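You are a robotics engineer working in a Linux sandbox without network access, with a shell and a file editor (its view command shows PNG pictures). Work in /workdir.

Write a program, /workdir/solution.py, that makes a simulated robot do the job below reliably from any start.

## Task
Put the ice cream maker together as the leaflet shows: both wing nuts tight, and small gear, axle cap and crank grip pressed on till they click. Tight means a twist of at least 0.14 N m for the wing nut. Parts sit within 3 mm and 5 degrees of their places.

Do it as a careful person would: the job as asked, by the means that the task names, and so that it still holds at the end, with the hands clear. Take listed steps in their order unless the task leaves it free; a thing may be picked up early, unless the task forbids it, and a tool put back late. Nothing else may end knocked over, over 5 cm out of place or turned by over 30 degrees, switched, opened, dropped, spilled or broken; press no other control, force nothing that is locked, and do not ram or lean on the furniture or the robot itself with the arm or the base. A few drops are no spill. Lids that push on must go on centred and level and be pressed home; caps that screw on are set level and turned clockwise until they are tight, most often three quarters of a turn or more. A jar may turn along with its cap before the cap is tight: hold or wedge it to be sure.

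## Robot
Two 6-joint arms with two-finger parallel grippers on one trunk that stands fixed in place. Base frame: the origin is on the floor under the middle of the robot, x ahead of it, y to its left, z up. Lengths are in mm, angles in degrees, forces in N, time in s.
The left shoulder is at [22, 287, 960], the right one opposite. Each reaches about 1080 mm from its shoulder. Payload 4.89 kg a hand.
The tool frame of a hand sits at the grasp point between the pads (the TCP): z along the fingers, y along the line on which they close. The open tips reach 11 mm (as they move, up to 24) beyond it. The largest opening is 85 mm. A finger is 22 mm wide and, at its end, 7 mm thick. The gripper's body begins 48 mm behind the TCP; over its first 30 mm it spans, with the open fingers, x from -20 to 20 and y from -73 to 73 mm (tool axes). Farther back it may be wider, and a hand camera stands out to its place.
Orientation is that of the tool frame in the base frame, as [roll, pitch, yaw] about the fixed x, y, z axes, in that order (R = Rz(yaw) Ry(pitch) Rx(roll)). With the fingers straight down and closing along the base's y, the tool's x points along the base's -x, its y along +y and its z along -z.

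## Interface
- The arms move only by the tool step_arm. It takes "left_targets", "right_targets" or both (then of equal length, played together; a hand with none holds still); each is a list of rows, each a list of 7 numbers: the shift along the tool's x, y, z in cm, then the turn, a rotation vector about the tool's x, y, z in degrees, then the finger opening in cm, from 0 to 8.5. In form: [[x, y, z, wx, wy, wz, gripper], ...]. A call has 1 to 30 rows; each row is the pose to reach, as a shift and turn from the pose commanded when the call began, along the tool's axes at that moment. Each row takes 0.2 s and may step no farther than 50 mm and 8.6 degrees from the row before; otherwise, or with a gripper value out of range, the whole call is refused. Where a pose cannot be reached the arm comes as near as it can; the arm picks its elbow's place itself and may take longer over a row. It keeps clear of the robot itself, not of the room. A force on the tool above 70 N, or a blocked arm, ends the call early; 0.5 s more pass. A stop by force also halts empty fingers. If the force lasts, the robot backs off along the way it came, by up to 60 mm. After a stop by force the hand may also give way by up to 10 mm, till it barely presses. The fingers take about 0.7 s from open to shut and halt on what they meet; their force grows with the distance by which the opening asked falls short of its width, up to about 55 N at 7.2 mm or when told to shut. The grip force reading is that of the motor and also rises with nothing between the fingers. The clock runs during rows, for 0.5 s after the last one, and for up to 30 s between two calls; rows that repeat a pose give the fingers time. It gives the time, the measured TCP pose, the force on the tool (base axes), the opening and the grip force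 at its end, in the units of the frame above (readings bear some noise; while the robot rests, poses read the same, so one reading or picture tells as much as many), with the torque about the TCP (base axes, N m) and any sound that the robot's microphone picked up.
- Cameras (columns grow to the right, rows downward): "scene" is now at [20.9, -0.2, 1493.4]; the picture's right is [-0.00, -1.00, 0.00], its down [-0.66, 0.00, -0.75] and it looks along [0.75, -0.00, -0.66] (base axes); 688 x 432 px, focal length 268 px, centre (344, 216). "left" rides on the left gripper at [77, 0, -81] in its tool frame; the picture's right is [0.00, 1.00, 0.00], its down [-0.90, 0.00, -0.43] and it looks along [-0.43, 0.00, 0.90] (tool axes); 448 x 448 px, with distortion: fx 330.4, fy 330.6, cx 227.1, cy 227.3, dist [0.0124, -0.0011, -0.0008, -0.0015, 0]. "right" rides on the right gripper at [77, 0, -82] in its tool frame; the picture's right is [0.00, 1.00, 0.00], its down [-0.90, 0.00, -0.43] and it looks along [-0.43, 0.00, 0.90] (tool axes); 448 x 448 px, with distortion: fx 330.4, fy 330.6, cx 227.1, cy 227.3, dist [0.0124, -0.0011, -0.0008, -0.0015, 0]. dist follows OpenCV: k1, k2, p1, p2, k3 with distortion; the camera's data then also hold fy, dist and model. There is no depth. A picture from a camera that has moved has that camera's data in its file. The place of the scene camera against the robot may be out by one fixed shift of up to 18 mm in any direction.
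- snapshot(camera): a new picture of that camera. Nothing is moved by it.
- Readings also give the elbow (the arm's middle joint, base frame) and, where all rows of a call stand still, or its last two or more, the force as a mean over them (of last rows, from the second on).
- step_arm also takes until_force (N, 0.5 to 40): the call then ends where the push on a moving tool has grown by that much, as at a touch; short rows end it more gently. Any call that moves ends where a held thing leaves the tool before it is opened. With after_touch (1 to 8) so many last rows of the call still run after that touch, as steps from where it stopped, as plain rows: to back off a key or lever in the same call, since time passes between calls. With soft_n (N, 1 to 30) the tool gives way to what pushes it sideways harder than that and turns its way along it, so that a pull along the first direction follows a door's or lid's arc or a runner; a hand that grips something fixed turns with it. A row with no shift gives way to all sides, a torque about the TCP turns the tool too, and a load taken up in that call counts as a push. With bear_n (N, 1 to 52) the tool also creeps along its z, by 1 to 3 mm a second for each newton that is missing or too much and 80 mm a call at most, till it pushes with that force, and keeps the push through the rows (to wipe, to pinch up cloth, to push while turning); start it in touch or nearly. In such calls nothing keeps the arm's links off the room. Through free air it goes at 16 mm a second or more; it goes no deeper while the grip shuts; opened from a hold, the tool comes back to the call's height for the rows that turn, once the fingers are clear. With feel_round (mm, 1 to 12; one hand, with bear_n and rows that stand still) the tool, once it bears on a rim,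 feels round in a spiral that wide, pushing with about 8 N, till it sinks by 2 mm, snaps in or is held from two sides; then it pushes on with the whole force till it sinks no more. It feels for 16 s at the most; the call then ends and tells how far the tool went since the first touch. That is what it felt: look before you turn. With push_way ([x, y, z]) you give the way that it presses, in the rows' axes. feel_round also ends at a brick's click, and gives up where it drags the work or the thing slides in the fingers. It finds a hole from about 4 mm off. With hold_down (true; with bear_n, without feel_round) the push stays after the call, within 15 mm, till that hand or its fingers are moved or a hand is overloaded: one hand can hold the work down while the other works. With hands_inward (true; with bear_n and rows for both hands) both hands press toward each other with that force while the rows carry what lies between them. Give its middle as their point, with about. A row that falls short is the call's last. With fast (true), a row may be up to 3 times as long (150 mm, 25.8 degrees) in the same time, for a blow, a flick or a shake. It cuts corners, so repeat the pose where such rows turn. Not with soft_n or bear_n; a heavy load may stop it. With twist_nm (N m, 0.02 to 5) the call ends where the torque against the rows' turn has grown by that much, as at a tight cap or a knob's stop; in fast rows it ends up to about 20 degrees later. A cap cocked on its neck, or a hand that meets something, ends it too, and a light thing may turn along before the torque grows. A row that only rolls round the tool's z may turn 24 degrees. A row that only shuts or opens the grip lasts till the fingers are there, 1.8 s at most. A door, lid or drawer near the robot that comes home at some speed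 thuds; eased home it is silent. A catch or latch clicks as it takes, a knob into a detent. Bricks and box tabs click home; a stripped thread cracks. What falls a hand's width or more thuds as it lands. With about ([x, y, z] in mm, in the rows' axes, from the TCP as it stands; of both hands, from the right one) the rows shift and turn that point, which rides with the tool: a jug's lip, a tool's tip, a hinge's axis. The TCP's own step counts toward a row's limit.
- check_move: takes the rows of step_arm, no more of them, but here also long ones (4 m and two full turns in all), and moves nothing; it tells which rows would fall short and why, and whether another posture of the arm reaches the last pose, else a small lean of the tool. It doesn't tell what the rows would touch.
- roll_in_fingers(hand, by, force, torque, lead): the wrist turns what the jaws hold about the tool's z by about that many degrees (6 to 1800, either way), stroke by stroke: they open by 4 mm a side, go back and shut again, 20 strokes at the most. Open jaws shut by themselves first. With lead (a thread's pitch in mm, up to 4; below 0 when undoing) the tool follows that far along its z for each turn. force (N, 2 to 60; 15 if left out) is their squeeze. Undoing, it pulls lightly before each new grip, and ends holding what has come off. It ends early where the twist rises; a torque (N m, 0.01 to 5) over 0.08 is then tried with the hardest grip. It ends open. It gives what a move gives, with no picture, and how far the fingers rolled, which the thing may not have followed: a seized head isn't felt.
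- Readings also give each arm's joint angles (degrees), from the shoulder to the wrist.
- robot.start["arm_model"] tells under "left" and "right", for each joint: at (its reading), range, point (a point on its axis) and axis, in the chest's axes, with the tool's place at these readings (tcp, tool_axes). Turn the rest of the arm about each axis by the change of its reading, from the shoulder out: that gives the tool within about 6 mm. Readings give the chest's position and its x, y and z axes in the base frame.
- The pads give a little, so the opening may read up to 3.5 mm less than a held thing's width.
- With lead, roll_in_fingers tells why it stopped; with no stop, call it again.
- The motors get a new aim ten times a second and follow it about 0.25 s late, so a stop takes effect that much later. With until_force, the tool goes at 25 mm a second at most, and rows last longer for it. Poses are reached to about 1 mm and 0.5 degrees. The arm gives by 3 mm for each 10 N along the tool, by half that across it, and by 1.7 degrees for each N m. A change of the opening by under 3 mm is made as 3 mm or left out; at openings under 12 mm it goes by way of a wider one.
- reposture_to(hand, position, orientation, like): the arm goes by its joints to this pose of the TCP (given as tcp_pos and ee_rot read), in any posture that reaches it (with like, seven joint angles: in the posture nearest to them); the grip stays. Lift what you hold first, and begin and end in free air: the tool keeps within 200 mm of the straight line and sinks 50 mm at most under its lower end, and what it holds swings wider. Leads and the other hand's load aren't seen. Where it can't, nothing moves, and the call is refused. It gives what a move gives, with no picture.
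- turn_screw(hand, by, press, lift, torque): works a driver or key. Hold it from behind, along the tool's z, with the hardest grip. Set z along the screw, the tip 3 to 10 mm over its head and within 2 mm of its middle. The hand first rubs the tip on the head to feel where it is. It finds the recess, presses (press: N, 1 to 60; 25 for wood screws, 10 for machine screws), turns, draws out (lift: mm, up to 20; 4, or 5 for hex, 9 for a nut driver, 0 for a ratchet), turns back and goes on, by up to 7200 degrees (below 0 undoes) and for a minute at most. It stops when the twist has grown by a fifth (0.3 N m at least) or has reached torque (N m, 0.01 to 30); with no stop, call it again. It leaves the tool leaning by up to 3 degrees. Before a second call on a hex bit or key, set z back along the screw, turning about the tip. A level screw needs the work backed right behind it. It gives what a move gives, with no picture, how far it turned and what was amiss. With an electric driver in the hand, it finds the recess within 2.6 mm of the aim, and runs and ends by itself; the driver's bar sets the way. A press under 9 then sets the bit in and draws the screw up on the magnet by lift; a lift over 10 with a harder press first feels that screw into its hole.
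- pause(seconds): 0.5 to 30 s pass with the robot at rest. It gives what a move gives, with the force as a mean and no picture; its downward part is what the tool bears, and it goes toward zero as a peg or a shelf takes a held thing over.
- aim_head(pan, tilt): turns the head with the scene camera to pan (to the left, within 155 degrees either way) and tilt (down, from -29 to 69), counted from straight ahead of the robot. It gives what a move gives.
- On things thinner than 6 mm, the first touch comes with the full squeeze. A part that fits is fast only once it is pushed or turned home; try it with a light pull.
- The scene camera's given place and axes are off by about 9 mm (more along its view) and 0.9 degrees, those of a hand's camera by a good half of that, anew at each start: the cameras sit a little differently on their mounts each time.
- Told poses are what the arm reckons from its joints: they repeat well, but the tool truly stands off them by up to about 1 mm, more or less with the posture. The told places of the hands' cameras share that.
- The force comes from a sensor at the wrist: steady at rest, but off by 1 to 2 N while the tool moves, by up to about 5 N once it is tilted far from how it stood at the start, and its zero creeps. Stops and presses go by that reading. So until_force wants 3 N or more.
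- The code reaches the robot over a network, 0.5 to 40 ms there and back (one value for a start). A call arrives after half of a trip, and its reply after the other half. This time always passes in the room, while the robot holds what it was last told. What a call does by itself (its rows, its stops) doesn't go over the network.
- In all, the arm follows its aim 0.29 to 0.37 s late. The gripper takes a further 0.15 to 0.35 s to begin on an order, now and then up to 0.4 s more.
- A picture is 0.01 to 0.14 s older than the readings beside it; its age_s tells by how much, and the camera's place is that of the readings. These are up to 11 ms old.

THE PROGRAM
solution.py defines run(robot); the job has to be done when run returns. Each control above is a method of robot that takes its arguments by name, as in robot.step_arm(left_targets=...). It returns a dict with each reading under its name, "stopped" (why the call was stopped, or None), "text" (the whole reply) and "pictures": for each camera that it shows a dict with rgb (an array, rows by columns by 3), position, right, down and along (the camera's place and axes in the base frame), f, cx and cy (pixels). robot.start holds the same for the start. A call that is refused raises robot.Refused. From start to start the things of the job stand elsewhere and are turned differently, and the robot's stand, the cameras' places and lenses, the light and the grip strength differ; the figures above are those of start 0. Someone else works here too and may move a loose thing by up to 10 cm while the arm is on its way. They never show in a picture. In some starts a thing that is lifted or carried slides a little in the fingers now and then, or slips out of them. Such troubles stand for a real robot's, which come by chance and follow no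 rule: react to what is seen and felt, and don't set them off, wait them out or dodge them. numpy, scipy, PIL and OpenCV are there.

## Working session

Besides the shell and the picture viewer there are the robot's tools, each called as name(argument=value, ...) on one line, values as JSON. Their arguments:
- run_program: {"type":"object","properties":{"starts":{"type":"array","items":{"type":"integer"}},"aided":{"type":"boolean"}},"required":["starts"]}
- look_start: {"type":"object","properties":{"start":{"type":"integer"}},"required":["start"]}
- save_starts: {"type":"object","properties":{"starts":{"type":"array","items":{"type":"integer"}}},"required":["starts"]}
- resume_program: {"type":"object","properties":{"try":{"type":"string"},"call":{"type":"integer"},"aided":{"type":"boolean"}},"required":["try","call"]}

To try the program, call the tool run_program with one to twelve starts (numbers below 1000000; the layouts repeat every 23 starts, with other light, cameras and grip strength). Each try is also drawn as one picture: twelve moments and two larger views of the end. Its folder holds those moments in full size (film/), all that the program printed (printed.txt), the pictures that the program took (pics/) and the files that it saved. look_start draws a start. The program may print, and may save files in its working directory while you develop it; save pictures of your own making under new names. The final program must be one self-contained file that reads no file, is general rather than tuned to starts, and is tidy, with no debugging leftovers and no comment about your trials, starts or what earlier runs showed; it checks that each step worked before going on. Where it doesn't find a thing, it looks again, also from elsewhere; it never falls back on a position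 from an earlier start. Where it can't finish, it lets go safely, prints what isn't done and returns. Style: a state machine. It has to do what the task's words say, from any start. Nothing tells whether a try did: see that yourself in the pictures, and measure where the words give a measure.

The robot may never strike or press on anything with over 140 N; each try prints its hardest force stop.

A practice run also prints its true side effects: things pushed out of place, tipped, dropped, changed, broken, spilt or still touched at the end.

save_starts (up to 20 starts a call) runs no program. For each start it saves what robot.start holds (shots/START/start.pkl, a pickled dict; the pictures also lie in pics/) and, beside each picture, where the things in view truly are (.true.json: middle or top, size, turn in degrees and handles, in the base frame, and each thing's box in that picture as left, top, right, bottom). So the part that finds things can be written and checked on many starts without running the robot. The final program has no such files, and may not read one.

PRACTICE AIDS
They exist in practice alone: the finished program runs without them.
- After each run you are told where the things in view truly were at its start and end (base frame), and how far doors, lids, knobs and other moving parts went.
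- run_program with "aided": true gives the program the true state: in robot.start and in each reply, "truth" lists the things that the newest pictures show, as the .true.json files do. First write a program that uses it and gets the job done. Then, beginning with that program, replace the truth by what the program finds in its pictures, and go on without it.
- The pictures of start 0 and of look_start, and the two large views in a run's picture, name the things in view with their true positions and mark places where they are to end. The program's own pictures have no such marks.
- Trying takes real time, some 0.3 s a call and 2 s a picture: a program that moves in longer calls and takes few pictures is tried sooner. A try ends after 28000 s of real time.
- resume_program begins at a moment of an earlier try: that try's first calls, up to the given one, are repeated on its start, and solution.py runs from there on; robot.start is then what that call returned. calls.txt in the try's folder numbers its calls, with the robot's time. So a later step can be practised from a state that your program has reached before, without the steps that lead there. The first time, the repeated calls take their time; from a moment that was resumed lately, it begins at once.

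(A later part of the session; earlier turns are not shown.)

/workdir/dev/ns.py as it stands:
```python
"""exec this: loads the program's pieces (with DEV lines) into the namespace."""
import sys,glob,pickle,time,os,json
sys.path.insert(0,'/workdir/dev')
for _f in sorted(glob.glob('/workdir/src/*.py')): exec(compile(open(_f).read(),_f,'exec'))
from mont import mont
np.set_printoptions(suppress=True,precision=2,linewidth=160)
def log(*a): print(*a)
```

```bash
cd /workdir && cat src/40_finding.py
```

```text
# ---------------------------------------------------------------- finding things

BOARD_TOP, CELL = 759.0, 2.0
SURE, FOUND = 0.66, 0.5  # merits of a fit, from its edges and colours
SEEN, GLIMPSED = 0.28, 0.2  # agreements of its edges alone
FAINT = ('can', 'dasher')  # bare steel shows few edges
PLAY = {'dasher': (1, 4), 'nut': (1, 10), 'gear': (0.05, 5), 'wheel': (0.3, 2), 'grip': (1, 1)}  # lean, spin


class Relief:
    """The heights of the table and of what stands on it, on a grid about the board."""

    def __init__(self, corner, heights):
        self.corner, self.heights = corner, heights

    def cells(self, points):
        cells = np.rint((np.asarray(points)[..., :2] - self.corner) / CELL).astype(int)
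        return tuple(np.clip(cells[..., k], 0, self.heights.shape[k] - 1) for k in (0, 1))

    def under(self, points):
        return self.heights[self.cells(points)]

    def with_points(self, *clouds):
        heights = self.heights.copy()
        for points in clouds:
            np.maximum.at(heights, self.cells(points), points[:, 2].astype(np.float32))
        return Relief(self.corner, heights)

    def grown(self, margin):
        disc = cv2.getStructuringElement(cv2.MORPH_ELLIPSE, (2 * round(margin / CELL) + 1,) * 2)
        return Relief(self.corner, cv2.dilate(self.heights, disc))


def bare_ground(board):
    """The relief of the table with the board and its holders; it begins at the table's near edge."""
    table = np.full((int(590 / CELL), int(1400 / CELL)), board[2, 3] - BOARD_HEIGHT, np.float32)
    return Relief(board[:2, 3] - (190, 700), table).with_points(apply(board, lattice((149, 419, 0), 1)),
                                                                apply(board, HOLDERS.skin()))


def spot_board(view):
    """Roughly where the board's middle lies in a head picture, and how much of the mat shows there."""
    x, y = np.meshgrid(np.arange(400, 1250, 10.0), np.arange(-800, 800, 10.0), indexing='ij')
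    ground = np.stack([x, y, np.full(x.shape, BOARD_TOP)], -1)
    colours = np.maximum(view.sample(view.project(ground)[0]), 0) + 10
    red, green, blue = np.moveaxis(np.log(colours / (view.rgb.mean((0, 1)) + 10)), -1, 0)
    mat = ((green - red > 0.05) & (green - blue < 0.2)).astype(np.float32)
    inner, outer = (cv2.boxFilter(mat, -1, size, normalize=False) for size in ((83, 29), (91, 37)))
    best = np.unravel_index(np.argmax(2 * inner - outer), mat.shape)
    return ground[best], inner[best] / (83 * 29)


def sort_colours(view, board):
    """For each known colour, how likely each pixel has it; the mat in the picture sets the balance."""
    logs = np.log(view.smooth + 8)
    pixels = view.project(apply(board, lattice((130, 400, 0), 10)))[0]
    samples = look_up(logs, pixels[None])[0, view.inside(pixels)]
    green = samples[:, 1] - samples[:, 0] - abs(samples[:, 1] - samples[:, 2] - 0.15) / 2
    if len(samples) > 30:
        samples = samples[(green > np.percentile(green, 80) - 0.1) & (green < np.percentile(green, 80) + 0.05)]
        logs = logs - np.median(samples, axis=0)
    else:
        logs = logs - np.median(logs, axis=(0, 1)) + COLOURS['wood'][0] @ np.array([[1, 0, 0], [0, 0, 1], [1, 1, 1]])
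    tones = (logs @ np.array([[1, 0, 0], [-1, -1, 1], [0, 1, 0]])).astype(np.float32)
    odds = {name: (1 + np.sum(((tones - np.float32(middle)) / np.float32(spread)) ** 2, axis=-1) / 5) ** -4
            / np.float32(np.prod(spread)) for name, (middle, spread) in COLOURS.items()}
    total = sum(odds.values()) + 0.2
    return {name: (255 * chance / total).astype(np.uint8) for name, chance in odds.items()}


def likeness(view, kind):
    return sum(view.colours[name].astype(np.float32) for name in kind.colours) / 255


def in_sight(view, points):
    seen = view.inside(view.project(points)[0])
    seen[seen] = ~view.hidden(points[seen], view.blockers)
    return seen


def cover(kind, pose, views, shifts):
    """How much of a part would show its colours after each of many small shifts."""
    points = apply(pose, kind.shape.middle + 0.88 * (kind.shape.skin(36) - kind.shape.middle))
    total, seen = np.zeros(len(shifts)), 10
    for view in views:
        shown = points[in_sight(view, points)]
        if len(shown):
            pixels = view.project(shown[:, None] + shifts)[0]
            total = total + sum(look_up(view.colours[name], pixels).sum(axis=0) for name in kind.colours) / 255
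            seen += len(shown)
    return total / seen


def hints(kind, views, ground, relief, centre, reach, count):
    """The spots about a centre that look most like a kind of part."""
    x, y = np.meshgrid(*(middle + np.arange(-r, r, CELL) for middle, r in zip(centre, reach)), indexing='ij')
    grid = np.stack([x, y, 0 * x], -1)
    grid[..., 2] = cv2.blur(ground.under(grid), (5, 5)) + kind.level
    colour, corners, seen = np.zeros((3, *x.shape), np.float32)
    for view in views:
        pixels, coarse = view.project(grid)[0], grid[::4, ::4]
        sight = in_sight(view, coarse.reshape(-1, 3)).reshape(coarse.shape[:2]).repeat(4, 0).repeat(4, 1)
        sight = sight[:len(x), :len(x[0])] * view.inside(pixels)
        xx, xy, yy = np.moveaxis(cv2.GaussianBlur(view.lines, (0, 0), 6), -1, 0)
        corners += sight * look_up(np.minimum(xx + yy - np.hypot(xx - yy, 2 * xy), 0.2), pixels)
        colour += sight * look_up(likeness(view, kind), pixels)
        seen += sight
    free = (cv2.dilate(relief.under(grid) - ground.under(grid), np.ones((5, 5))) < 1) & (x > ground.corner[0] + 4)
    colour, corners, size = colour / (seen + 0.3), corners / (seen + 0.3), kind.shape.radius / CELL
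    inner, outer = (cv2.GaussianBlur(colour, (0, 0), share * size) for share in (0.45, 1.2))
    score = (inner - 0.7 * outer) * cv2.GaussianBlur(corners * free, (0, 0), 0.45 * size) * free
    spots, least = [], 0.15 * score.max()
    while len(spots) < count and score.max() > least:
        spots.append(grid[np.unravel_index(np.argmax(score), score.shape)])
        score[np.linalg.norm(grid - spots[-1], axis=-1) < 1.1 * kind.shape.radius] = 0
    return spots


def headings(kind, rest, step):
    """A rest of a kind of part under all headings that look different."""
    period = kind.period if abs(rest[2, 2]) > 0.99 else 360
    return [turn(UP, yaw) @ rest for yaw in np.linspace(0, period, max(round(period / step), 1), endpoint=False)]


def resting(shape, rotation, spot, level):
    """The pose of a turned shape with its middle over a spot and its lowest point on a level."""
    middle = rotation @ shape.skin(200).mean(axis=0)
    return frame((spot[0] - middle[0], spot[1] - middle[1], level - (shape.vertices @ rotation[2]).min()), rotation)


def turned_over(shape, pose):
    return pose @ frame(2 * shape.middle, UPSIDE_DOWN)


def facing_views(views, spot, radius):
    """The four nearest views that show a thing of some radius at a spot."""
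    shown = [view for view in views if in_sight(view, spot + lattice((1, 1, 0), 1) * max(8, radius / 3)).mean() > 0.4]
    return sorted(shown, key=lambda view: np.linalg.norm(view.eye - spot))[:4]


def merit(kind, pose, views):
    marked = agreement(kind.mark, pose, views) if kind.mark else 0
    return agreement(kind.shape, pose, views) + 0.4 * (cover(kind, pose, views, np.zeros((1, 3)))[0] + marked)


def even_level(shape, pose, ground):
    """The height of the ground under a part if that is even enough for it to lie flat, else None."""
    skin = apply(pose, shape.skin(300))
    middle = skin.mean(axis=0)
    level = ground.under(middle + 1.1 * (skin - middle)).max()
    foot = skin[skin[:, 2] < skin[:, 2].min() + 3]
    support = middle + 0.4 * (foot - middle) if np.linalg.norm(foot.mean(axis=0)[:2] - middle[:2]) < 3 else skin
    return level if ground.under(support).min() > level - 1 else None


def topples(shape, pose, ground):
    """Whether a part lacks the support to stay in a pose."""
    points = apply(pose, np.vstack([shape.skin(300), shape.vertices]))
    feet = points[points[:, 2] < ground.grown(4).under(points) + 4] - points[:300].mean(axis=0)
    return (feet[:, :2] @ circle(1, 72).T).min(axis=0, initial=99).max() > 8


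def settle_on(kind, pose, views, ground):
    """Fits a loose part's pose to the edges, and gives its merit; on even ground it keeps to its rest."""
    shape = kind.shape
    level, reaches = even_level(shape, pose, ground), (8, 6, 4, 3, 2, 2) if shape.radius > 60 else (5, 4, 3, 2, 2)
    if level is None:
        pose = fit(shape, pose, views, (6, 6, 4, *[500 / shape.radius] * 3), reaches[:2] + reaches)
    else:
        turns = (0.2, 0.2, 10) if abs(pose[2, 2]) > 0.99 else (10, 1, 10)
        pose = shifted(pose, UP * (level - apply(pose, shape.vertices)[:, 2].min()))
        pose = fit(shape, pose, views, (6, 6, 0.2, *turns), reaches, axes=turn(UP, heading(pose[:3, 2])))
    return merit(kind, pose, views) - 0.2 * topples(shape, pose, ground), pose


def match(kind, spot, views, ground):
    """The merit and the pose of the best fit of a kind of part near a spot."""
    shape = kind.shape
    around = lattice((shape.radius, shape.radius, 0), CELL) * 0.8
    heights = ground.under(spot + around)
    low = max(heights.min(), spot[2] - kind.level - 14)
    rise = np.clip(heights.max() - low, 0, 17)
    slope = np.linalg.lstsq(around, np.clip(heights - low, 0, rise), rcond=None)[0]
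    leans = [np.eye(3)] + [swing(UP, UP - 1.3 * slope)] * bool(np.linalg.norm(slope) > 0.05)
    reach = np.clip(0.4 * shape.radius, 6, 30)
    lifts = {*np.linspace(0, rise, int(rise / 3) + 1), min(heights.max() - low, 45)}
    shifts = np.vstack([lattice((reach, reach, 0), max(reach / 9, 1.2)) + UP * lift for lift in lifts])
    guesses = []
    for rest, lean in itertools.product(kind.rests, leans):
        tries = []
        for rotation in headings(kind, rest, np.clip(240 / shape.radius, 4, 15)):
            pose = resting(shape, lean @ rotation, spot, low)
            scores = slide(shape, pose, views, shifts) + 0.5 * cover(kind, pose, views, shifts)
            tries.append((scores.max(), shifted(pose, shifts[np.argmax(scores)])))
        guesses += [pose for _, pose in sorted(tries, key=first, reverse=True)[:2 + 4 // len(kind.rests)]]
    best = max((settle_on(kind, pose, views, ground) for pose in guesses), key=first)
    if kind.period == 360:
        twins = [best[1] @ frame(rotation=turn(UP, angle)) for angle in (64, 116, 180, 244, 296)]
        best = max([best, *(settle_on(kind, pose, views, ground) for pose in twins)], key=first)
    if best[0] < 0.45 or even_level(shape, best[1], ground) is not None:
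        return best
    for size in (220, 150):
        jolts = [turned(best[1], turn((*axis, spin), size / shape.radius), apply(best[1], shape.middle))
                 for axis, spin in zip(circle(1, 8), (0.4, -0.4) * 4)]
        best = max([best, *(settle_on(kind, pose, views, ground) for pose in jolts)], key=first)
    return best


def mouth_signs(pose, views):
    """Over 0 if a lying can points as a pose says: its mouth looks dark and uneven, its bottom smooth."""
    disc, signs = np.vstack([circle(radius, 12) for radius in (8, 18, 28)]), 0
    for view, way in itertools.product(views, (1, -1)):
        points = apply(pose, np.c_[disc, np.full(len(disc), CAN.middle[2] * (1 + way))])
        facing, seen = way * pose[:3, 2] @ unit(view.eye - points.mean(axis=0)), in_sight(view, points)
        if facing > 0.1 and seen.mean() > 0.4:
            pixels = view.project(points[seen])[0][None]
            unevenness = np.log(view.sample(pixels).mean(axis=-1).clip(0) + 8).std()
            signs += way * facing * (look_up(view.colours['dark'], pixels).mean() / 255 + unevenness - 0.55)
    return signs


def find_slab(shape, views, pose, most_turn):
    """A large, flat thing's pose from a rough one: its long edges give x and the heading, then its ends give y."""
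    for reach, angles in (((110, 0, 0), np.arange(-most_turn, most_turn + 0.1, 0.5)), ((4, 120, 0), [0])):
        shifts = lattice(reach, 1.5)
        slid = [(slide(shape, start, views, shifts, 120), start) for start in spun(pose, UP, angles, pose[:3, 3])]
        scores, start = max(slid, key=lambda pair: pair[0].max())
        pose = shifted(start, shifts[np.argmax(scores)])
    return fit(shape, pose, views, (5, 5, 0.3, 0.02, 0.02, 2), count=300)


class Thing:
    """A part: its pose if known, its pose in the tool's frame while held, and its step once built in.

    It is fast once it has clicked or borne its twist, and done once it has been looked at after that.
    """

    def __init__(self, kind):
        self.kind, self.shape, self.skin = kind, kind.shape, kind.shape.skin()
        self.pose, self.held, self.last_seen, self.failed_grasps = None, None, None, []
        self.step, self.fast, self.done, self.fallen = None, False, False, False

    def lose(self, spot):
        """Notes that the part has got away at a spot; from now on it may lie anyhow and on anything."""
        self.kind = self.kind._replace(rests=[*self.kind.rests, *self.kind.tumbles], tumbles=[])
        self.pose, self.held, self.step, self.fallen = None, None, None, True
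        self.last_seen = spot if self.last_seen is None else self.last_seen

    @property
    def middle(self):
        return apply(self.pose, self.shape.middle)


class Scene:
    """What is known of the table: the board, the things on it and the leaflet that stands behind."""

    def __init__(self, board):
        self.board, self.ground, self.leaflet = board, bare_ground(board), shifted(board, (215, 0, -BOARD_HEIGHT))
        self.things = [Thing(kind) for kind in [*KINDS.values(), KINDS['nut']]]
        self.tub, self.doubts = self.things[0], []

    def others(self, *but):
        return [thing for thing in self.things if thing.pose is not None and thing not in but]

    def missing(self):
        return [thing for thing in self.things if thing.pose is None and thing.held is None]

    def doubt(self, thing):
        """Counts a part as lost, and whatever is found in its place as suspect."""
        self.doubts.append(thing.middle)
        thing.lose(thing.middle)

    def relief(self, *but):
        return self.ground.with_points(*[apply(thing.pose, thing.skin) for thing in self.others(*but)])

    def prepare(self, views, *but):
        """Sorts the views' colours and tells them what may hide the given things."""
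        for view in views:
            view.colours = view.colours or sort_colours(view, self.board)
            view.blockers = [*view.hand, (HOLDERS, self.board), (LEAFLET, self.leaflet),
                             *[(thing.shape, thing.pose) for thing in self.others(*but)]]

    def grounds(self, thing):
        """What a loose part may be lying on."""
        return [self.ground, self.relief(thing)] if thing.fallen else [self.ground]

    def matches(self, thing, views, centre, reach):
        """The merits and poses of the fits that show both the edges and the colours of a kind of part."""
        kind, taken = thing.kind, self.relief().with_points(apply(self.leaflet, LEAFLET.skin(40000)))
        for ground in self.grounds(thing):
            spots = hints(kind, views, ground, taken, centre, reach, 5 if kind.shape.radius < 30 else 2)
            if kind.name == 'dasher':
                spots.append(apply(self.board, DASHER_STAND) + UP * kind.level)
            for spot in spots:
                if facing := facing_views(views, spot, kind.shape.radius):
                    score, pose = match(kind, spot, facing, ground)
                    edges = agreement(kind.shape, pose, facing)
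                    if thing.fallen: log('  offer', kind.name, score, edges, spot.round(), show(pose)); note('offer', facing, [(kind.shape, pose)])  #DEV
                    suspect = any(np.linalg.norm(lead - apply(pose, kind.shape.middle)) < 25 for lead in self.doubts)
                    if SEEN * thing.fallen < edges < score - 0.06:
                        yield score - suspect * (SURE - FOUND), pose, kind.name

    def search(self, views, centre, reach, least):
        """Looks for the missing things, large ones first; the best fits over a least merit have the first choice."""
        for large in (True, False, False):
            self.prepare(views)
            missing = [thing for thing in self.missing() if (thing.shape.radius > 30) == large]
            samples = {thing.kind.name: thing for thing in sorted(missing, key=lambda thing: thing.fallen)}
            offers = [offer for thing in samples.values() for offer in self.matches(thing, views, centre, reach)]
            for score, pose, name in sorted(offers, key=first, reverse=True):
                middle, hollow = apply(pose, KINDS[name].shape.middle), ('tub', 'can') * samples[name].fallen
                taken = any(np.linalg.norm(t.middle - middle) < 16 for t in self.others() if t.kind.name not in hollow)
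                takers = [thing for thing in missing if thing.kind.name == name and thing.pose is None]
                if takers and not taken and score > least:
                    takers[0].pose = pose
                    log('found', name, round(score, 2), describe(takers[0]))  #DEV

    def built(self, name):
        """The tub, or the part of a name that is in the machine; None if it is not."""
        return next((t for t in self.things if t.kind.name == name and (t.step or t is self.tub)), None)

    def refit_board(self, views):
        """Brings the poses of the board and the leaflet up to date; the loose things on the board go along."""
        old, self.board = self.board, find_slab(BOARD, views, self.board, 10)
        leaflet = find_slab(LEAFLET, views, self.board @ frame((265, 0, -BOARD_HEIGHT)), 20)
        self.ground = bare_ground(self.board)
        self.leaflet = max(self.leaflet, leaflet, key=lambda pose: agreement(LEAFLET, pose, views))
        log('board', show(self.board), 'leaflet', show(leaflet), agreement(LEAFLET, leaflet, views))  #DEV
        for thing in self.others(self.tub):
            if not thing.step:
                thing.pose = self.board @ inverse(old) @ thing.pose

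    def move_machine(self, pose):
        """Notes a new pose of the tub; all that is built in goes along."""
        old, self.tub.pose = self.tub.pose, upright(pose)
        for thing in self.things:
            if thing.step:
                thing.pose = self.tub.pose @ inverse(old) @ thing.pose

    def refit_machine(self, views):
        """Brings the machine's pose up to date if the views show enough of it; tells whether it is there."""
        old, bridge = self.tub.pose, self.built('bridge')
        shape = FRAME if bridge else TUB
        self.prepare(views, self.tub, bridge)
        if sum(len(view.outline(shape, old, 400)[0]) for view in views) < 50:
            return True
        start = frame((*old[:2, 3], self.board[2, 3]), old[:3, :3])
        for shifts, most in ((lattice((12, 12, 0), 1), 15), (lattice((110, 110, 0), 3), 45)):
            score, pose = track(shape, start, views, (2, 2, 0.25, 0.02, 0.02, 2), shifts,
                                spun(start, UP, set(range(-most, most + 1, 5)) - {0}, start[:3, 3]))
            log('machine', round(score, 2), show(pose)); note('machine', views, [(shape, pose)])  #DEV
            if score > SEEN:
                break
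        if score > GLIMPSED:
            self.move_machine(pose)
        return score > GLIMPSED

    def refit_held(self, thing, view):
        """Refits a part in the hand. One picture hardly tells its distance, so a slip is taken to be upright."""
        self.prepare([view])
        old, jaws, pinch = view.tool @ thing.held, view.tool[:3, 1], apply(view.tool, (0, 0, 18))
        across = unit(np.cross(jaws, apply(old, thing.shape.middle) - view.eye))
        away, pivot = np.cross(across, jaws), apply(inverse(old), pinch)
        score, pose = track(thing.shape, old, [view], (0.5, 0.3, 0.02, 0.4, 0.6, 0.6), np.outer(range(-9, 10), across),
                            spun(old, jaws, (-24, -16, -8, 8, 16, 24), pinch), (0.17, 0.3),
                            axes=np.c_[across, jaws, away], pivot=pivot)
        slip, level = apply(pose, pivot) - pinch, away * (1, 1, 0)
        share = np.clip(abs(slip @ across) - 2, 0, 1) * (thing.kind.name != 'can')
        pose = shifted(pose, -share * away * (level @ slip) / (level @ level + 0.05))
        log('held', score, 'slip', slip @ np.c_[across, jaws, away], 'moved', apply(pose, pivot) - pinch, rotvec(pose[:3, :3] @ old[:3, :3].T) @ view.tool[:3, :3], show(pose)); note('held', [view], [(thing.shape, pose)]); truth(thing)  #DEV
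        if score > GLIMPSED:
            thing.held = inverse(view.tool) @ pose
        view.hand.append((thing.shape, pose))
        return score

    def refit_part(self, thing, views):
        """Corrects the pose of a part of the machine that has some play; the bridge has none against the tub."""
        self.prepare(views, thing)
        lean, spin = PLAY.get(thing.kind.name, (0.05, 0.5))
        pose = fit(thing.shape, thing.pose, views, (0.5, 0.5, 0.1, lean, lean, spin), count=300)
        score = agreement(thing.shape, pose, views)
        log('  base', thing.kind.name, score, show(inverse(self.tub.pose) @ pose)); note('base', views, [(thing.shape, pose)])  #DEV
        if score > SEEN and thing.kind.name == 'bridge':
            self.move_machine(pose @ inverse(BRIDGE_SEAT))
        elif score > SEEN:
            thing.pose = pose
```

```bash
cd /workdir && cat src/30_vision.py src/20_shapes.py
```

```text
# ---------------------------------------------------------------- pictures and outline fitting

def told_pose(picture):
    left, _, right = np.linalg.svd(np.c_[picture['right'], picture['down'], picture['along']])
    return frame(picture['position'], left @ right)


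def look_up(image, pixels):
    return cv2.remap(image, pixels.astype(np.float32), None, cv2.INTER_LINEAR)


class View:
    """A picture with its camera's pose; blockers are (shape, pose) pairs that may hide things."""

    def __init__(self, picture, pose, tool=None, hand=()):
        self.picture, self.pose, self.tool, self.hand, self.blockers = picture, pose, tool, list(hand), list(hand)
        self.rgb, self.colours = np.asarray(picture['rgb'], np.float32), None
        self.focal = np.array([picture['f'], picture.get('fy', picture['f'])], float)
        self.centre = np.array([picture['cx'], picture['cy']], float)
        self.lens = np.array(picture.get('dist', np.zeros(5)), float)
        self.size = np.array(self.rgb.shape[1::-1])
        self.smooth = cv2.GaussianBlur(self.rgb, (0, 0), 0.6)
        level = self.smooth.mean(axis=2, keepdims=True) + 40
        dx, dy = (cv2.Scharr(self.smooth, -1, *order) / (32 * level) for order in ((1, 0), (0, 1)))
        lines = np.stack([dot(dx, dx), dot(dx, dy), dot(dy, dy)], -1)
        self.lines = cv2.GaussianBlur(lines / (lines[..., :1] + lines[..., 2:] + 0.05 ** 2), (0, 0), 0.8)

    @property
    def eye(self):
        return self.pose[:3, 3]

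    def project(self, points):
        """Pixels and depths of points in the base frame."""
        local = (np.asarray(points, float) - self.eye) @ self.pose[:3, :3]
        depth = np.maximum(local[..., 2], 1.0)
        x, y = local[..., 0] / depth, local[..., 1] / depth
        k1, k2, p1, p2, _ = self.lens
        near = x * x + y * y < 2
        r2 = near * (x * x + y * y)
        gain = 1 + r2 * (k1 + k2 * r2)
        u = x * gain + near * (2 * p1 * x * y + p2 * (r2 + 2 * x * x))
        v = y * gain + near * (2 * p2 * x * y + p1 * (r2 + 2 * y * y))
        return np.stack([u, v], -1) * self.focal + self.centre, depth

    def inside(self, pixels, margin=3):
        return np.all((pixels > margin) & (pixels < self.size - 1 - margin), axis=-1)

    def sample(self, pixels):
        return cv2.remap(self.smooth, pixels.astype(np.float32), None, cv2.INTER_CUBIC,
                         borderMode=cv2.BORDER_REPLICATE)

    def hidden(self, points, things):
        """Which points lie behind a face of the given (shape, pose) pairs."""
        rays = points - self.eye
        length = np.linalg.norm(rays, axis=1)
        rays = rays / length[:, None]
        covered = np.zeros(len(points), bool)
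        for shape, pose in things:
            to_middle = apply(pose, shape.middle) - self.eye
            along = np.clip(rays @ to_middle, 0, length)
            close = np.linalg.norm(rays * along[:, None] - to_middle, axis=1) < shape.radius
            close = np.flatnonzero(close & ~covered)
            if len(close) == 0:
                continue
            eye = apply(inverse(pose), self.eye)
            front = shape.facing(eye)
            a, b, c = shape.vertices[shape.faces[front].T] - eye
            local = rays[close] @ pose[:3, :3]
            ray, face = np.nonzero((local @ np.cross(a, b).T < 0) & (local @ np.cross(b, c).T < 0)
                                   & (local @ np.cross(c, a).T < 0))
            normal = shape.normals[front][face]
            reach = np.einsum('ij,ij->i', normal, a[face]) / np.einsum('ij,ij->i', normal, local[ray])
            covered[close[ray[reach < length[close[ray]] - 0.4]]] = True
        return covered

    def outline(self, shape, pose, count=160):
        """Points on the lines that a shape would show: places, pixels, normals in the picture."""
        front = shape.facing(apply(inverse(pose), self.eye))[shape.sides]
        lines = shape.edges[(front[:, 0] != front[:, 1]) | (shape.sharp & front[:, 0])]
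        ends = apply(pose, shape.vertices)[lines]
        pixels, _ = self.project(ends)
        step = pixels[:, 1] - pixels[:, 0]
        length = np.clip(np.linalg.norm(step, axis=1), 1e-6, 500)
        total = np.cumsum(length)
        count = int(min(count, total[-1] / 1.5)) + 1
        spot = (np.arange(count) + 0.5) * total[-1] / count
        line = np.searchsorted(total, spot)
        share = 1 - (total[line] - spot) / length[line]
        points = ends[line, 0] + share[:, None] * (ends[line, 1] - ends[line, 0])
        pixels, depth = self.project(points)
        keep = self.inside(pixels) & (depth > 20)
        keep[keep] = ~self.hidden(points[keep], [(shape, pose)] + self.blockers)
        return points[keep], pixels[keep], unit(step[line[keep]][:, ::-1] * (1, -1))

    def edge_profile(self, pixels, normals, reach):
        """Offsets along the normals, and how strongly a line runs across each offset."""
        offsets = np.arange(-2 * reach - 1, 2 * reach + 2) / 2
        spots = pixels[:, None] + offsets[:, None] * normals[:, None]
        side = normals[:, None, ::-1] * (0.8, -0.8)
        one, other = self.sample(spots + side), self.sample(spots - side)
        mean = (one + other) / 2
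        across = np.linalg.norm(mean[:, 2:] - mean[:, :-2], axis=2)
        lengthwise = np.linalg.norm(one - other, axis=2)[:, 1:-1] / 1.6
        return offsets[1:-1], np.maximum(across - lengthwise, 0) / (mean[:, 1:-1].mean(axis=2) + 40)

    def edges_near(self, pixels, normals, reach):
        """For each outline point, the offset of the likeliest edge and its trust from 0 to 1."""
        offsets, strength = self.edge_profile(pixels, normals, reach)
        before, here, after = strength[:, :-2], strength[:, 1:-1], strength[:, 2:]
        trust = (here >= before) * (here >= after) * here ** 2 / (here ** 2 + 0.07 ** 2)
        best = np.argmax(trust * here ** 0.3 * np.exp(-(offsets[1:-1] / reach) ** 2), axis=1)
        before, here, after, trust = (a[np.arange(len(best)), best] for a in (before, here, after, trust))
        nudge = 0.25 * (after - before) / np.maximum(2 * here - before - after, 1e-6)
        return offsets[1:-1][best] + np.clip(nudge, -0.25, 0.25), trust

    def gradient(self, points, normals):
        """How far each point's pixel goes along its normal for a shift of the point."""
        local = (points - self.eye) @ self.pose[:3, :3]
        slope = np.c_[normals, -np.einsum('ij,ij->i', normals, local[:, :2]) / local[:, 2]]
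        return slope * (self.focal[0] / local[:, 2:]) @ self.pose[:3, :3].T


def nudged(pose, numbers, about):
    """A pose after a shift and a turn about a point, given as six numbers."""
    return shifted(turned(pose, Rotation.from_rotvec(numbers[3:], degrees=True).as_matrix(), about), numbers[:3])


def sightings(view, shape, pose, reach, count):
    """Outline points, their offsets to the nearest edges, these edges' weights and the slopes."""
    points, pixels, normals = view.outline(shape, pose, count)
    if len(points) < 4:
        return np.zeros((0, 3)), np.zeros(0), np.zeros(0), np.zeros((0, 3))
    offsets, trust = view.edges_near(pixels, normals, reach)
    return points, offsets, trust * min(2, 80 / len(points)), view.gradient(points, normals)


def slopes(points, gradient, about):
    return np.c_[gradient, np.radians(np.cross(points - about, gradient))]


def robust_step(matrix, offsets, weights, stiffness, so_far, reach):
    """The least-squares step that heeds the edges that agree, against a spring to the first guess."""
    step = np.zeros(matrix.shape[1])
    for scale in np.geomspace(reach, reach / 4, 6):
        heed = weights / (1 + ((offsets - matrix @ step) / scale) ** 2)
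        step = np.linalg.solve(matrix.T @ (matrix * heed[:, None]) + stiffness,
                               matrix.T @ (heed * offsets) - stiffness @ so_far)
    return step


def fit(shape, pose, views, play, reaches=(4, 3, 2, 2), count=160, axes=np.eye(3), pivot=None):
    """Fits a pose to the edges in views; play is how far a pivot may shift along axes and turn about them."""
    basis = np.kron(np.eye(2), axes)
    stiffness, moved = basis @ np.diag(np.array(play, float) ** -2) @ basis.T, np.zeros(6)
    for reach in reaches:
        about = apply(pose, shape.middle if pivot is None else pivot)
        seen = [sightings(view, shape, pose, reach, count) for view in views]
        points, offsets, weights, gradient = map(np.concatenate, zip(*seen))
        step = robust_step(slopes(points, gradient, about), offsets, weights, stiffness, moved, reach)
        pose, moved = nudged(pose, step, about), moved + step
    return pose


def agreement(shape, pose, views):
    """The share of a shape's lines that lie on edges in the views."""
    hits, count = 0.0, 12
    for view in views:
        points, pixels, normals = view.outline(shape, pose, 400)
        if len(points) > 3:
            offsets, trust = view.edges_near(pixels, normals, 2)
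            hits, count = hits + trust @ np.exp(-offsets ** 2), count + len(points)
    return hits / count


def slide(shape, pose, views, shifts, count=60):
    """How well a shape's lines meet edges after each of many small shifts."""
    total, seen = np.zeros(len(shifts)), 8
    for view in views:
        points, _, normals = view.outline(shape, pose, count)
        if len(points) < 4:
            continue
        xx, xy, yy = np.moveaxis(look_up(view.lines, view.project(points[:, None] + shifts)[0]), -1, 0)
        nx, ny = normals.T[..., None]
        total, seen = total + ((xx - yy) * (nx * nx - ny * ny) + 4 * xy * nx * ny).sum(axis=0), seen + len(points)
    return total / seen


def track(shape, pose, views, play, shifts, turned_poses=(), doubts=(0.06, 0.06), **how):
    """Refits a pose, and gives its agreement; one that is shifted or turned far must be better by doubts."""
    slid = [(slide(shape, start, views, shifts), start) for start in (pose, *turned_poses)]
    fits = [(fit(shape, pose, views, play, count=240, **how), 0)]
    for scores, start in sorted(slid, key=lambda pair: -pair[0].max())[:3]:
        far = fit(shape, shifted(start, shifts[np.argmax(scores)]), views, np.multiply(play, 3), count=240, **how)
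        fits.append((far, doubts[start is not pose]))
    rated = [(agreement(shape, one, views), doubt, one) for one, doubt in fits]
    log('    track', np.array([r[:2] for r in rated]).T.round(2).tolist()) if doubts[0] > 0.1 else 0  #DEV
    score, _, pose = max(rated, key=lambda rating: rating[0] - rating[1])
    return score, pose


def spun(pose, axis, angles, about):
    return [turned(pose, turn(axis, angle), about) for angle in angles]


def lattice(reach, step):
    """Shifts in a grid; reach holds the extents along x, y and z."""
    ticks = [np.arange(-(extent // step), extent // step + 1) * step for extent in reach]
    return np.stack(np.meshgrid(*ticks), -1).reshape(-1, 3).astype(float)


def calibrate(views):
    """How a camera truly sits against its told pose, from the open fingers in its pictures."""
    mounts = np.array([inverse(view.tool) @ told_pose(view.picture) for view in views])
    mount = frame(mounts[:, :3, 3].mean(axis=0), Rotation.from_matrix(mounts[:, :3, :3]).mean().as_matrix())
    still = View(dict(views[0].picture, rgb=16 * np.mean([np.sqrt(view.rgb) for view in views], axis=0)), mount)
    shifts = lattice((14, 14, 14), 1) * (1, 1, 2) @ mount[:3, :3].T
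    scores = np.concatenate([slide(PADS, np.eye(4), [still], some, 100) for some in np.array_split(shifts, 8)])
    fits = []
    for roll, along in itertools.product((-0.8, 0, 0.8), (-4, -2, 0, 2, 4)):
        pads = turned(frame(shifts[np.argmax(scores)] + (0, 0, along)), turn(mount[:3, 2], roll), PADS.middle)
        for reach in (8, 6, 4, 3, 2):
            still.blockers = [(PAD_BACKS, pads)]
            pads = fit(PADS, pads, [still], (8, 8, 8, 0.7, 0.7, 0.7), (reach, reach), count=400)
        fits.append((agreement(PADS, pads, [still]), pads))
    pads = max(fits, key=first)[1]
    correction = inverse(mount) @ inverse(pads) @ mount
    log('calibrate', correction[:3, 3].round(1), rotvec(correction[:3, :3]).round(2), np.sort([f[0] for f in fits]).round(2))  #DEV
    return correction
# ---------------------------------------------------------------- the shapes of things
# Each stands as in the finished machine, its origin at its foot; the studs lie along y.

STUD_Y, AXLE_X, PIN_X = 73.5, 57.0, 31.0
BOARD_HEIGHT, DASHER_STAND = 9.0, (-65, 170, 0)
WING = [(5.6, 0.6), (11.9, 3.9), (16.4, 12.2), (15.5, 15.8), (12.9, 17.9), (8, 15.2), (4.8, 8.6)]


def tube(outside, bore, count=24):
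    return lathe(outside + [(bore, outside[-1][1]), (bore, outside[0][1])], closed=True, count=count)


def post(radius, low, high, at=(0, 0)):
    return lathe([(radius, low), (radius, high - 1), (radius - 1, high)], at, count=16)


def cog(count, root, tip, widths, phase=0.0):
    flank = np.c_[np.linspace(root, tip, 3), widths]
    tooth = np.vstack([flank * (1, -1), flank[::-1]])
    return prism(np.vstack([tooth @ turn(UP, phase + 360 * k / count)[:2, :2].T for k in range(count)]), 0, 10)


def both_ends(*solids):
    return [*solids, *[placed(solid, frame(rotation=turn(UP, 180))) for solid in solids]]


def fingertip(width):
    """How far the fingers reach beyond the tool's point at an opening."""
    return 24 - 13 * ((width - 10) / 75) ** 2


def fingers(width):
    inner, tip = width / 2 - 0.6, fingertip(width) + 0.6
    side = [(inner, tip), (inner, -48), (max(inner + 36, 57), -48), (inner + 26, tip - 42), (inner + 15, tip - 38),
            (inner + 14.5, tip - 8), (inner + 8.5, tip)]
    edgewise = np.array([[0, 0, 1], [1, 0, 0], [0, 1, 0]])
    return Shape(*both_ends(placed(prism(side, -11.8, 11.8, (inner + 7, -20)), frame(rotation=edgewise))))


def pad(inner, outer):
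    """A slab of a wide-open finger's pad, in the tool's frame."""
    corner = np.array([5.75, 5.3]) + circle(5.25, 16)[:5]
    face = np.vstack([(11, -26.9), corner, corner[::-1] * (-1, 1), (-11, -26.9)])
    return placed(prism(face, inner, outer), frame(rotation=turn((1, 0, 0), 90)))


PADS = Shape(*both_ends(pad(42.7, 44), pad(44, 49.3)))
PAD_BACKS = Shape(*both_ends(box((-7, 7), (44.2, 58), (-26.8, 2)), box((-10, 8.5), (44.2, 75), (-40, -26.7))))
BOARD = Shape(box((-150, 150), (-420, 420), (-BOARD_HEIGHT, -0.05)), box((-142, 142), (-412, 412), (-0.05, 0)))
LEAFLET = Shape(placed(box((0, 1), (-210, 210), (0, 297)), frame(UP * 4.5, turn((0, 1, 0), 29.3))))
HOLDERS = Shape(*[box((x - 12, x + 12), (y - 5.2, y + 5.2), (0, 8)) for x, y in ((50, -185), (50, -275), (107, -230))],
                *[box((-65 + a, -65 + 3.4 * a), (y - 5, y + 5), (0, 40)) for a in (-2.5, 2.5) for y in (138, 202)],
                rod(9, 0, 4, (-65, 170)), rod(4.8, 0, 9, (-30, 280)))
TUB = Shape(lathe([(71.6, 0), (78, 79), (69, 79), (63.5, 12)], count=48), tube([(47.5, 12), (47.5, 20)], 44.5, 48),
            *both_ends(box((-26.7, 26.7), (66.6, 82.3), (102.6, 107.5)), rod(3, 107.5, 130, (0, STUD_Y)),
                       box((-11, 11), (68, 81), (79, 102.6))))
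CAN = Shape(lathe([(42.3, 0), (42.6, 77), (39.9, 78.2), (41.3, 2)], count=48), tube([(8.3, 2), (8.3, 8)], 5.5))
DASHER = Shape(post(4.8, 0, 121), *[box((-2, 2), (-36.5, 36.5), z) for z in ((5, 14), (29.5, 38), (53, 61.5))],
               *both_ends(box((-2, 2), (28.5, 36.5), (5, 61.5))))
COVER = Shape(tube([(40, 0), (40, 5.3), (44.3, 5.3), (44.3, 7.1), (11.7, 11.5), (11.7, 21.5)], 5, 48))
BRIDGE = Shape(prism([(-14, -87.7), (14, -87.7), (14, -20), (64.8, -12.5), (69.8, -7.8), (69.8, 7.8), (64.8, 12.5),
                      (14, 20), (14, 87.7), (-14, 87.7)], 0, 8.7, (0, 0)),
               *both_ends(box((14, 26.7), (63, 87.7), (0, 8.7)), box((-26.7, -14), (63, 87.7), (0, 8.7)),
                          rod(3.3, 0, 8.7, (0, STUD_Y))),
               rod(8.2, 0, 8.7), post(4.7, 8.7, 39, (AXLE_X, 0)))
NUT = Shape(tube([(7, 0), (7, 8.4)], 3, 16),
            *both_ends(placed(prism(WING, -1.35, 1.35), frame(rotation=turn((1, 0, 0), 90)))))
BUSH = Shape(tube([(8, 0), (8, 7), (12, 7), (12, 17)], 5.1))
SPACER = Shape(tube([(12, 0), (12, 9)], 5.2))
GEAR = Shape(cog(10, 11.35, 17.75, (2.2, 2.1, 0.8)), rod(5, 0, 10))
WHEEL = Shape(cog(28, 38.4, 44.7, (2.73, 2.14, 0.75), 180 / 28), rod(5, 0, 10),
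              *[rod(6.7, 0, 10, at) for at in circle(24, 6)[1:]], post(3.9, 10, 30, (PIN_X, 0)))
CAP = Shape(lathe([(9.1, 0), (9.1, 12.5), (5.5, 15.5)]), rod(4.9, 0, 10))
GRIP = Shape(lathe([(8.5, 0), (7.8, 8), (10.7, 21), (11.3, 27), (9.5, 33), (4.5, 36)]), rod(4, 0, 10))

# The tub with the bridge on its studs.
BRIDGE_SEAT = frame(UP * 108)
FRAME = Shape((TUB.vertices, TUB.faces), placed((BRIDGE.vertices, BRIDGE.faces), BRIDGE_SEAT))

# Details that tell a part from the same one turned round, or that show well on a faint one.
CAN_MARK = Shape(lathe([(42.6, 77), (39.9, 78.2), (41.2, 77)], closed=True, count=48))
BRIDGE_MARK = Shape(post(4.7, 8.7, 39, (AXLE_X, 0)))
WHEEL_MARK = Shape(post(3.9, 10, 30, (PIN_X, 0)), rod(6.7, 9.9, 10, (-24, 0)))
```

```bash
cd /workdir && ls runs | tail -30 && for k in 289 291 293 296; do echo == $k; cat runs/044_start$k/printed.txt; done; ls runs/044_start291; cat dev/c.sh dev/pics.py dev/ed.py dev/clean.py
```

```text
039_start279
040_start279
041_start279
042_start279
043_start100
043_start101
043_start102
043_start103
043_start105
043_start108
043_start110
043_start249
043_start257
043_start275
044_start286
044_start287
044_start288
044_start289
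044_start290
044_start291
044_start292
044_start293
044_start294
044_start295
044_start296
044_start297
045_start296
046_start296
047_start296
048_start291
== 289
Setback (dasher): the part finds no way in
Setback (dasher): the move was cut short
Setback (can cover): the part is caught
The left wing nut has borne 0.30 N m.
The right wing nut has borne 0.25 N m.
Setback (flanged bush): the part is caught
The ice cream maker is put together.
== 291
Setback (dasher): the part finds no way in
Setback (dasher): the move was cut short
The left wing nut has borne 0.25 N m.
The right wing nut has borne 0.29 N m.
Setback (crank grip): the part has slipped out of the hand
Setback (crank grip): no grasp suits the part
Setback (crank grip): something is missing
Setback (crank grip): no grasp suits the part
Setback (crank grip): something is missing
Setback (crank grip): something is missing
Setback (crank grip): no grasp suits the part
Setback (crank grip): something is missing
Setback (crank grip): something is missing
Setback (crank grip): something is missing
Setback (crank grip): the part is not where it was
Setback (crank grip): something is missing
Not done: crank grip.
== 293
Setback (dasher): the part finds no way in
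Setback (dasher): the move was cut short
Setback (dasher): the part is not where it was
Setback (dasher): something is missing
Setback (dasher): something is missing
Setback (dasher): something is missing
Setback (dasher): something is missing
Setback (dasher): something is missing
Setback (dasher): something is missing
Setback (dasher): something is missing
Setback (dasher): something is missing
Setback (dasher): something is missing
Not done: dasher, can cover, gear bridge, left wing nut, right wing nut, flanged bush, wheel spacer, small gear, crank wheel, axle cap, crank grip.
== 296
Setback (can cover): the part has slipped out of the hand
Setback (gear bridge): the part has slipped out of the hand
The left wing nut has borne 0.30 N m.
Setback (right wing nut): the move was cut short
Setback (right wing nut): the move was cut short
Setback (right wing nut): the move was cut short
Setback (right wing nut): the move was cut short
Setback (right wing nut): the move was cut short
Setback (right wing nut): the move was cut short
Setback (right wing nut): the move was cut short
Setback (right wing nut): the move was cut short
Setback (right wing nut): the move was cut short
Setback (right wing nut): the move was cut short
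Setback (right wing nut): the move was cut short
Setback (right wing nut): the move was cut short
Setback (right wing nut): the move was cut short
Setback (right wing nut): the move was cut short
Setback (right wing nut): the move was cut short
Setback (right wing nut): the move was cut short
Not done: right wing nut, flanged bush, wheel spacer, small gear, crank wheel, axle cap, crank grip.
calls.txt
film
film.png
pics
printed.txt
solution.py
#!/bin/bash
# c.sh RUN FROM,TO : compact log lines by number
sed -n "$2p" $(ls -d /workdir/runs/$1* | tail -1)/log.txt | grep -v '  track' | sed -e 's/; ice cream maker tub.*//' -e 's/ hand): the force on the tool changed.*/ TOUCH/' -e 's/in row \([0-9]*\) (\(left\|right\)/r\1/' -e 's/, /,/g' -e "s/'//g" -e 's/\.0\b//g' -e 's/until_force: /uf/' -e 's/  */ /g' -e "${T:+#}s/T\[[^]]*\] //" | cut -c1-${3:-150}
"""pics.py RUN FROM TO [STEP]: montage of a try's pictures -> /tmp/p.png"""
import sys,glob,os
from PIL import Image, ImageDraw
r=sorted(glob.glob('/workdir/runs/'+sys.argv[1]+'*'))[-1]; S=int(os.environ.get('S',300)); C=int(os.environ.get('C',6))
num=lambda p:int(os.path.basename(p).split('_')[0])
ps=[p for p in sorted(glob.glob(r+'/pics/*.png'),key=num) if int(sys.argv[2])<=num(p)<=int(sys.argv[3])][::int(sys.argv[4]) if len(sys.argv)>4 else 1]
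im=Image.new('RGB',(S*C,S*((len(ps)+C-1)//C)))
for k,p in enumerate(ps):
    t=Image.open(p).convert('RGB').rotate(180).resize((S,S),Image.LANCZOS); d=ImageDraw.Draw(t); d.rectangle((0,0,70,14),fill='black'); d.text((3,2),os.path.basename(p)[:-4],fill='yellow')
    im.paste(t,(k%C*S,k//C*S))
im.save('/tmp/p.png'); print(len(ps))
def sub(path, old, new, count=1):
    path='/workdir/src/'+path; s=open(path).read()
    assert s.count(old)>=1, (path, old)
    open(path,'w').write(s.replace(old,new,count))
def between(path, a, b, new):
    path='/workdir/src/'+path; s=open(path).read(); i=s.index(a); j=s.index(b,i) if b else len(s)
    open(path,'w').write(s[:i]+new+s[j:])
"""exec: views from a clean run's pictures. load(RUN) -> (scene, {number: view})"""
exec(open('/workdir/dev/ns.py').read())
def load(name):
    run=sorted(glob.glob('/workdir/runs/%s*'%name))[-1]; st=pickle.load(open('/workdir/shots/0/start.pkl','rb'))
    class R: start=st
    L=Link(R); arms={h:Arm(L,h) for h in('left','right')}; V={}
    for f in sorted(glob.glob(run+'/pics/*.png')):
        n,h=os.path.basename(f)[:-4].split('_')
        if int(n)==0 or h=='scene': continue
        pic=dict(json.load(open(f[:-4]+'.json')),rgb=cv2.imread(f)[...,::-1],hand=h); tool=told_pose(pic)@inverse(arms[h].mount)
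        V[int(n)]=View(pic,told_pose(pic),tool,[(fingers(85),tool)])
    for h in arms:
        own=[V[n] for n in sorted(V) if V[n].picture['hand']==h]; c=calibrate(own[:7])
        for v in own: v.pose=v.pose@c
    pic=dict(json.load(open(run+'/pics/000_scene.json')),rgb=cv2.imread(run+'/pics/000_scene.png')[...,::-1])
    scene=Scene(frame(spot_board(View(pic,told_pose(pic)))[0])); first14=[V[n] for n in sorted(V)[:14]]
    scene.refit_board(first14); scene.search(first14,scene.board[:3,3],(300,480),FOUND)
    return scene,V
def note(*a): pass
```

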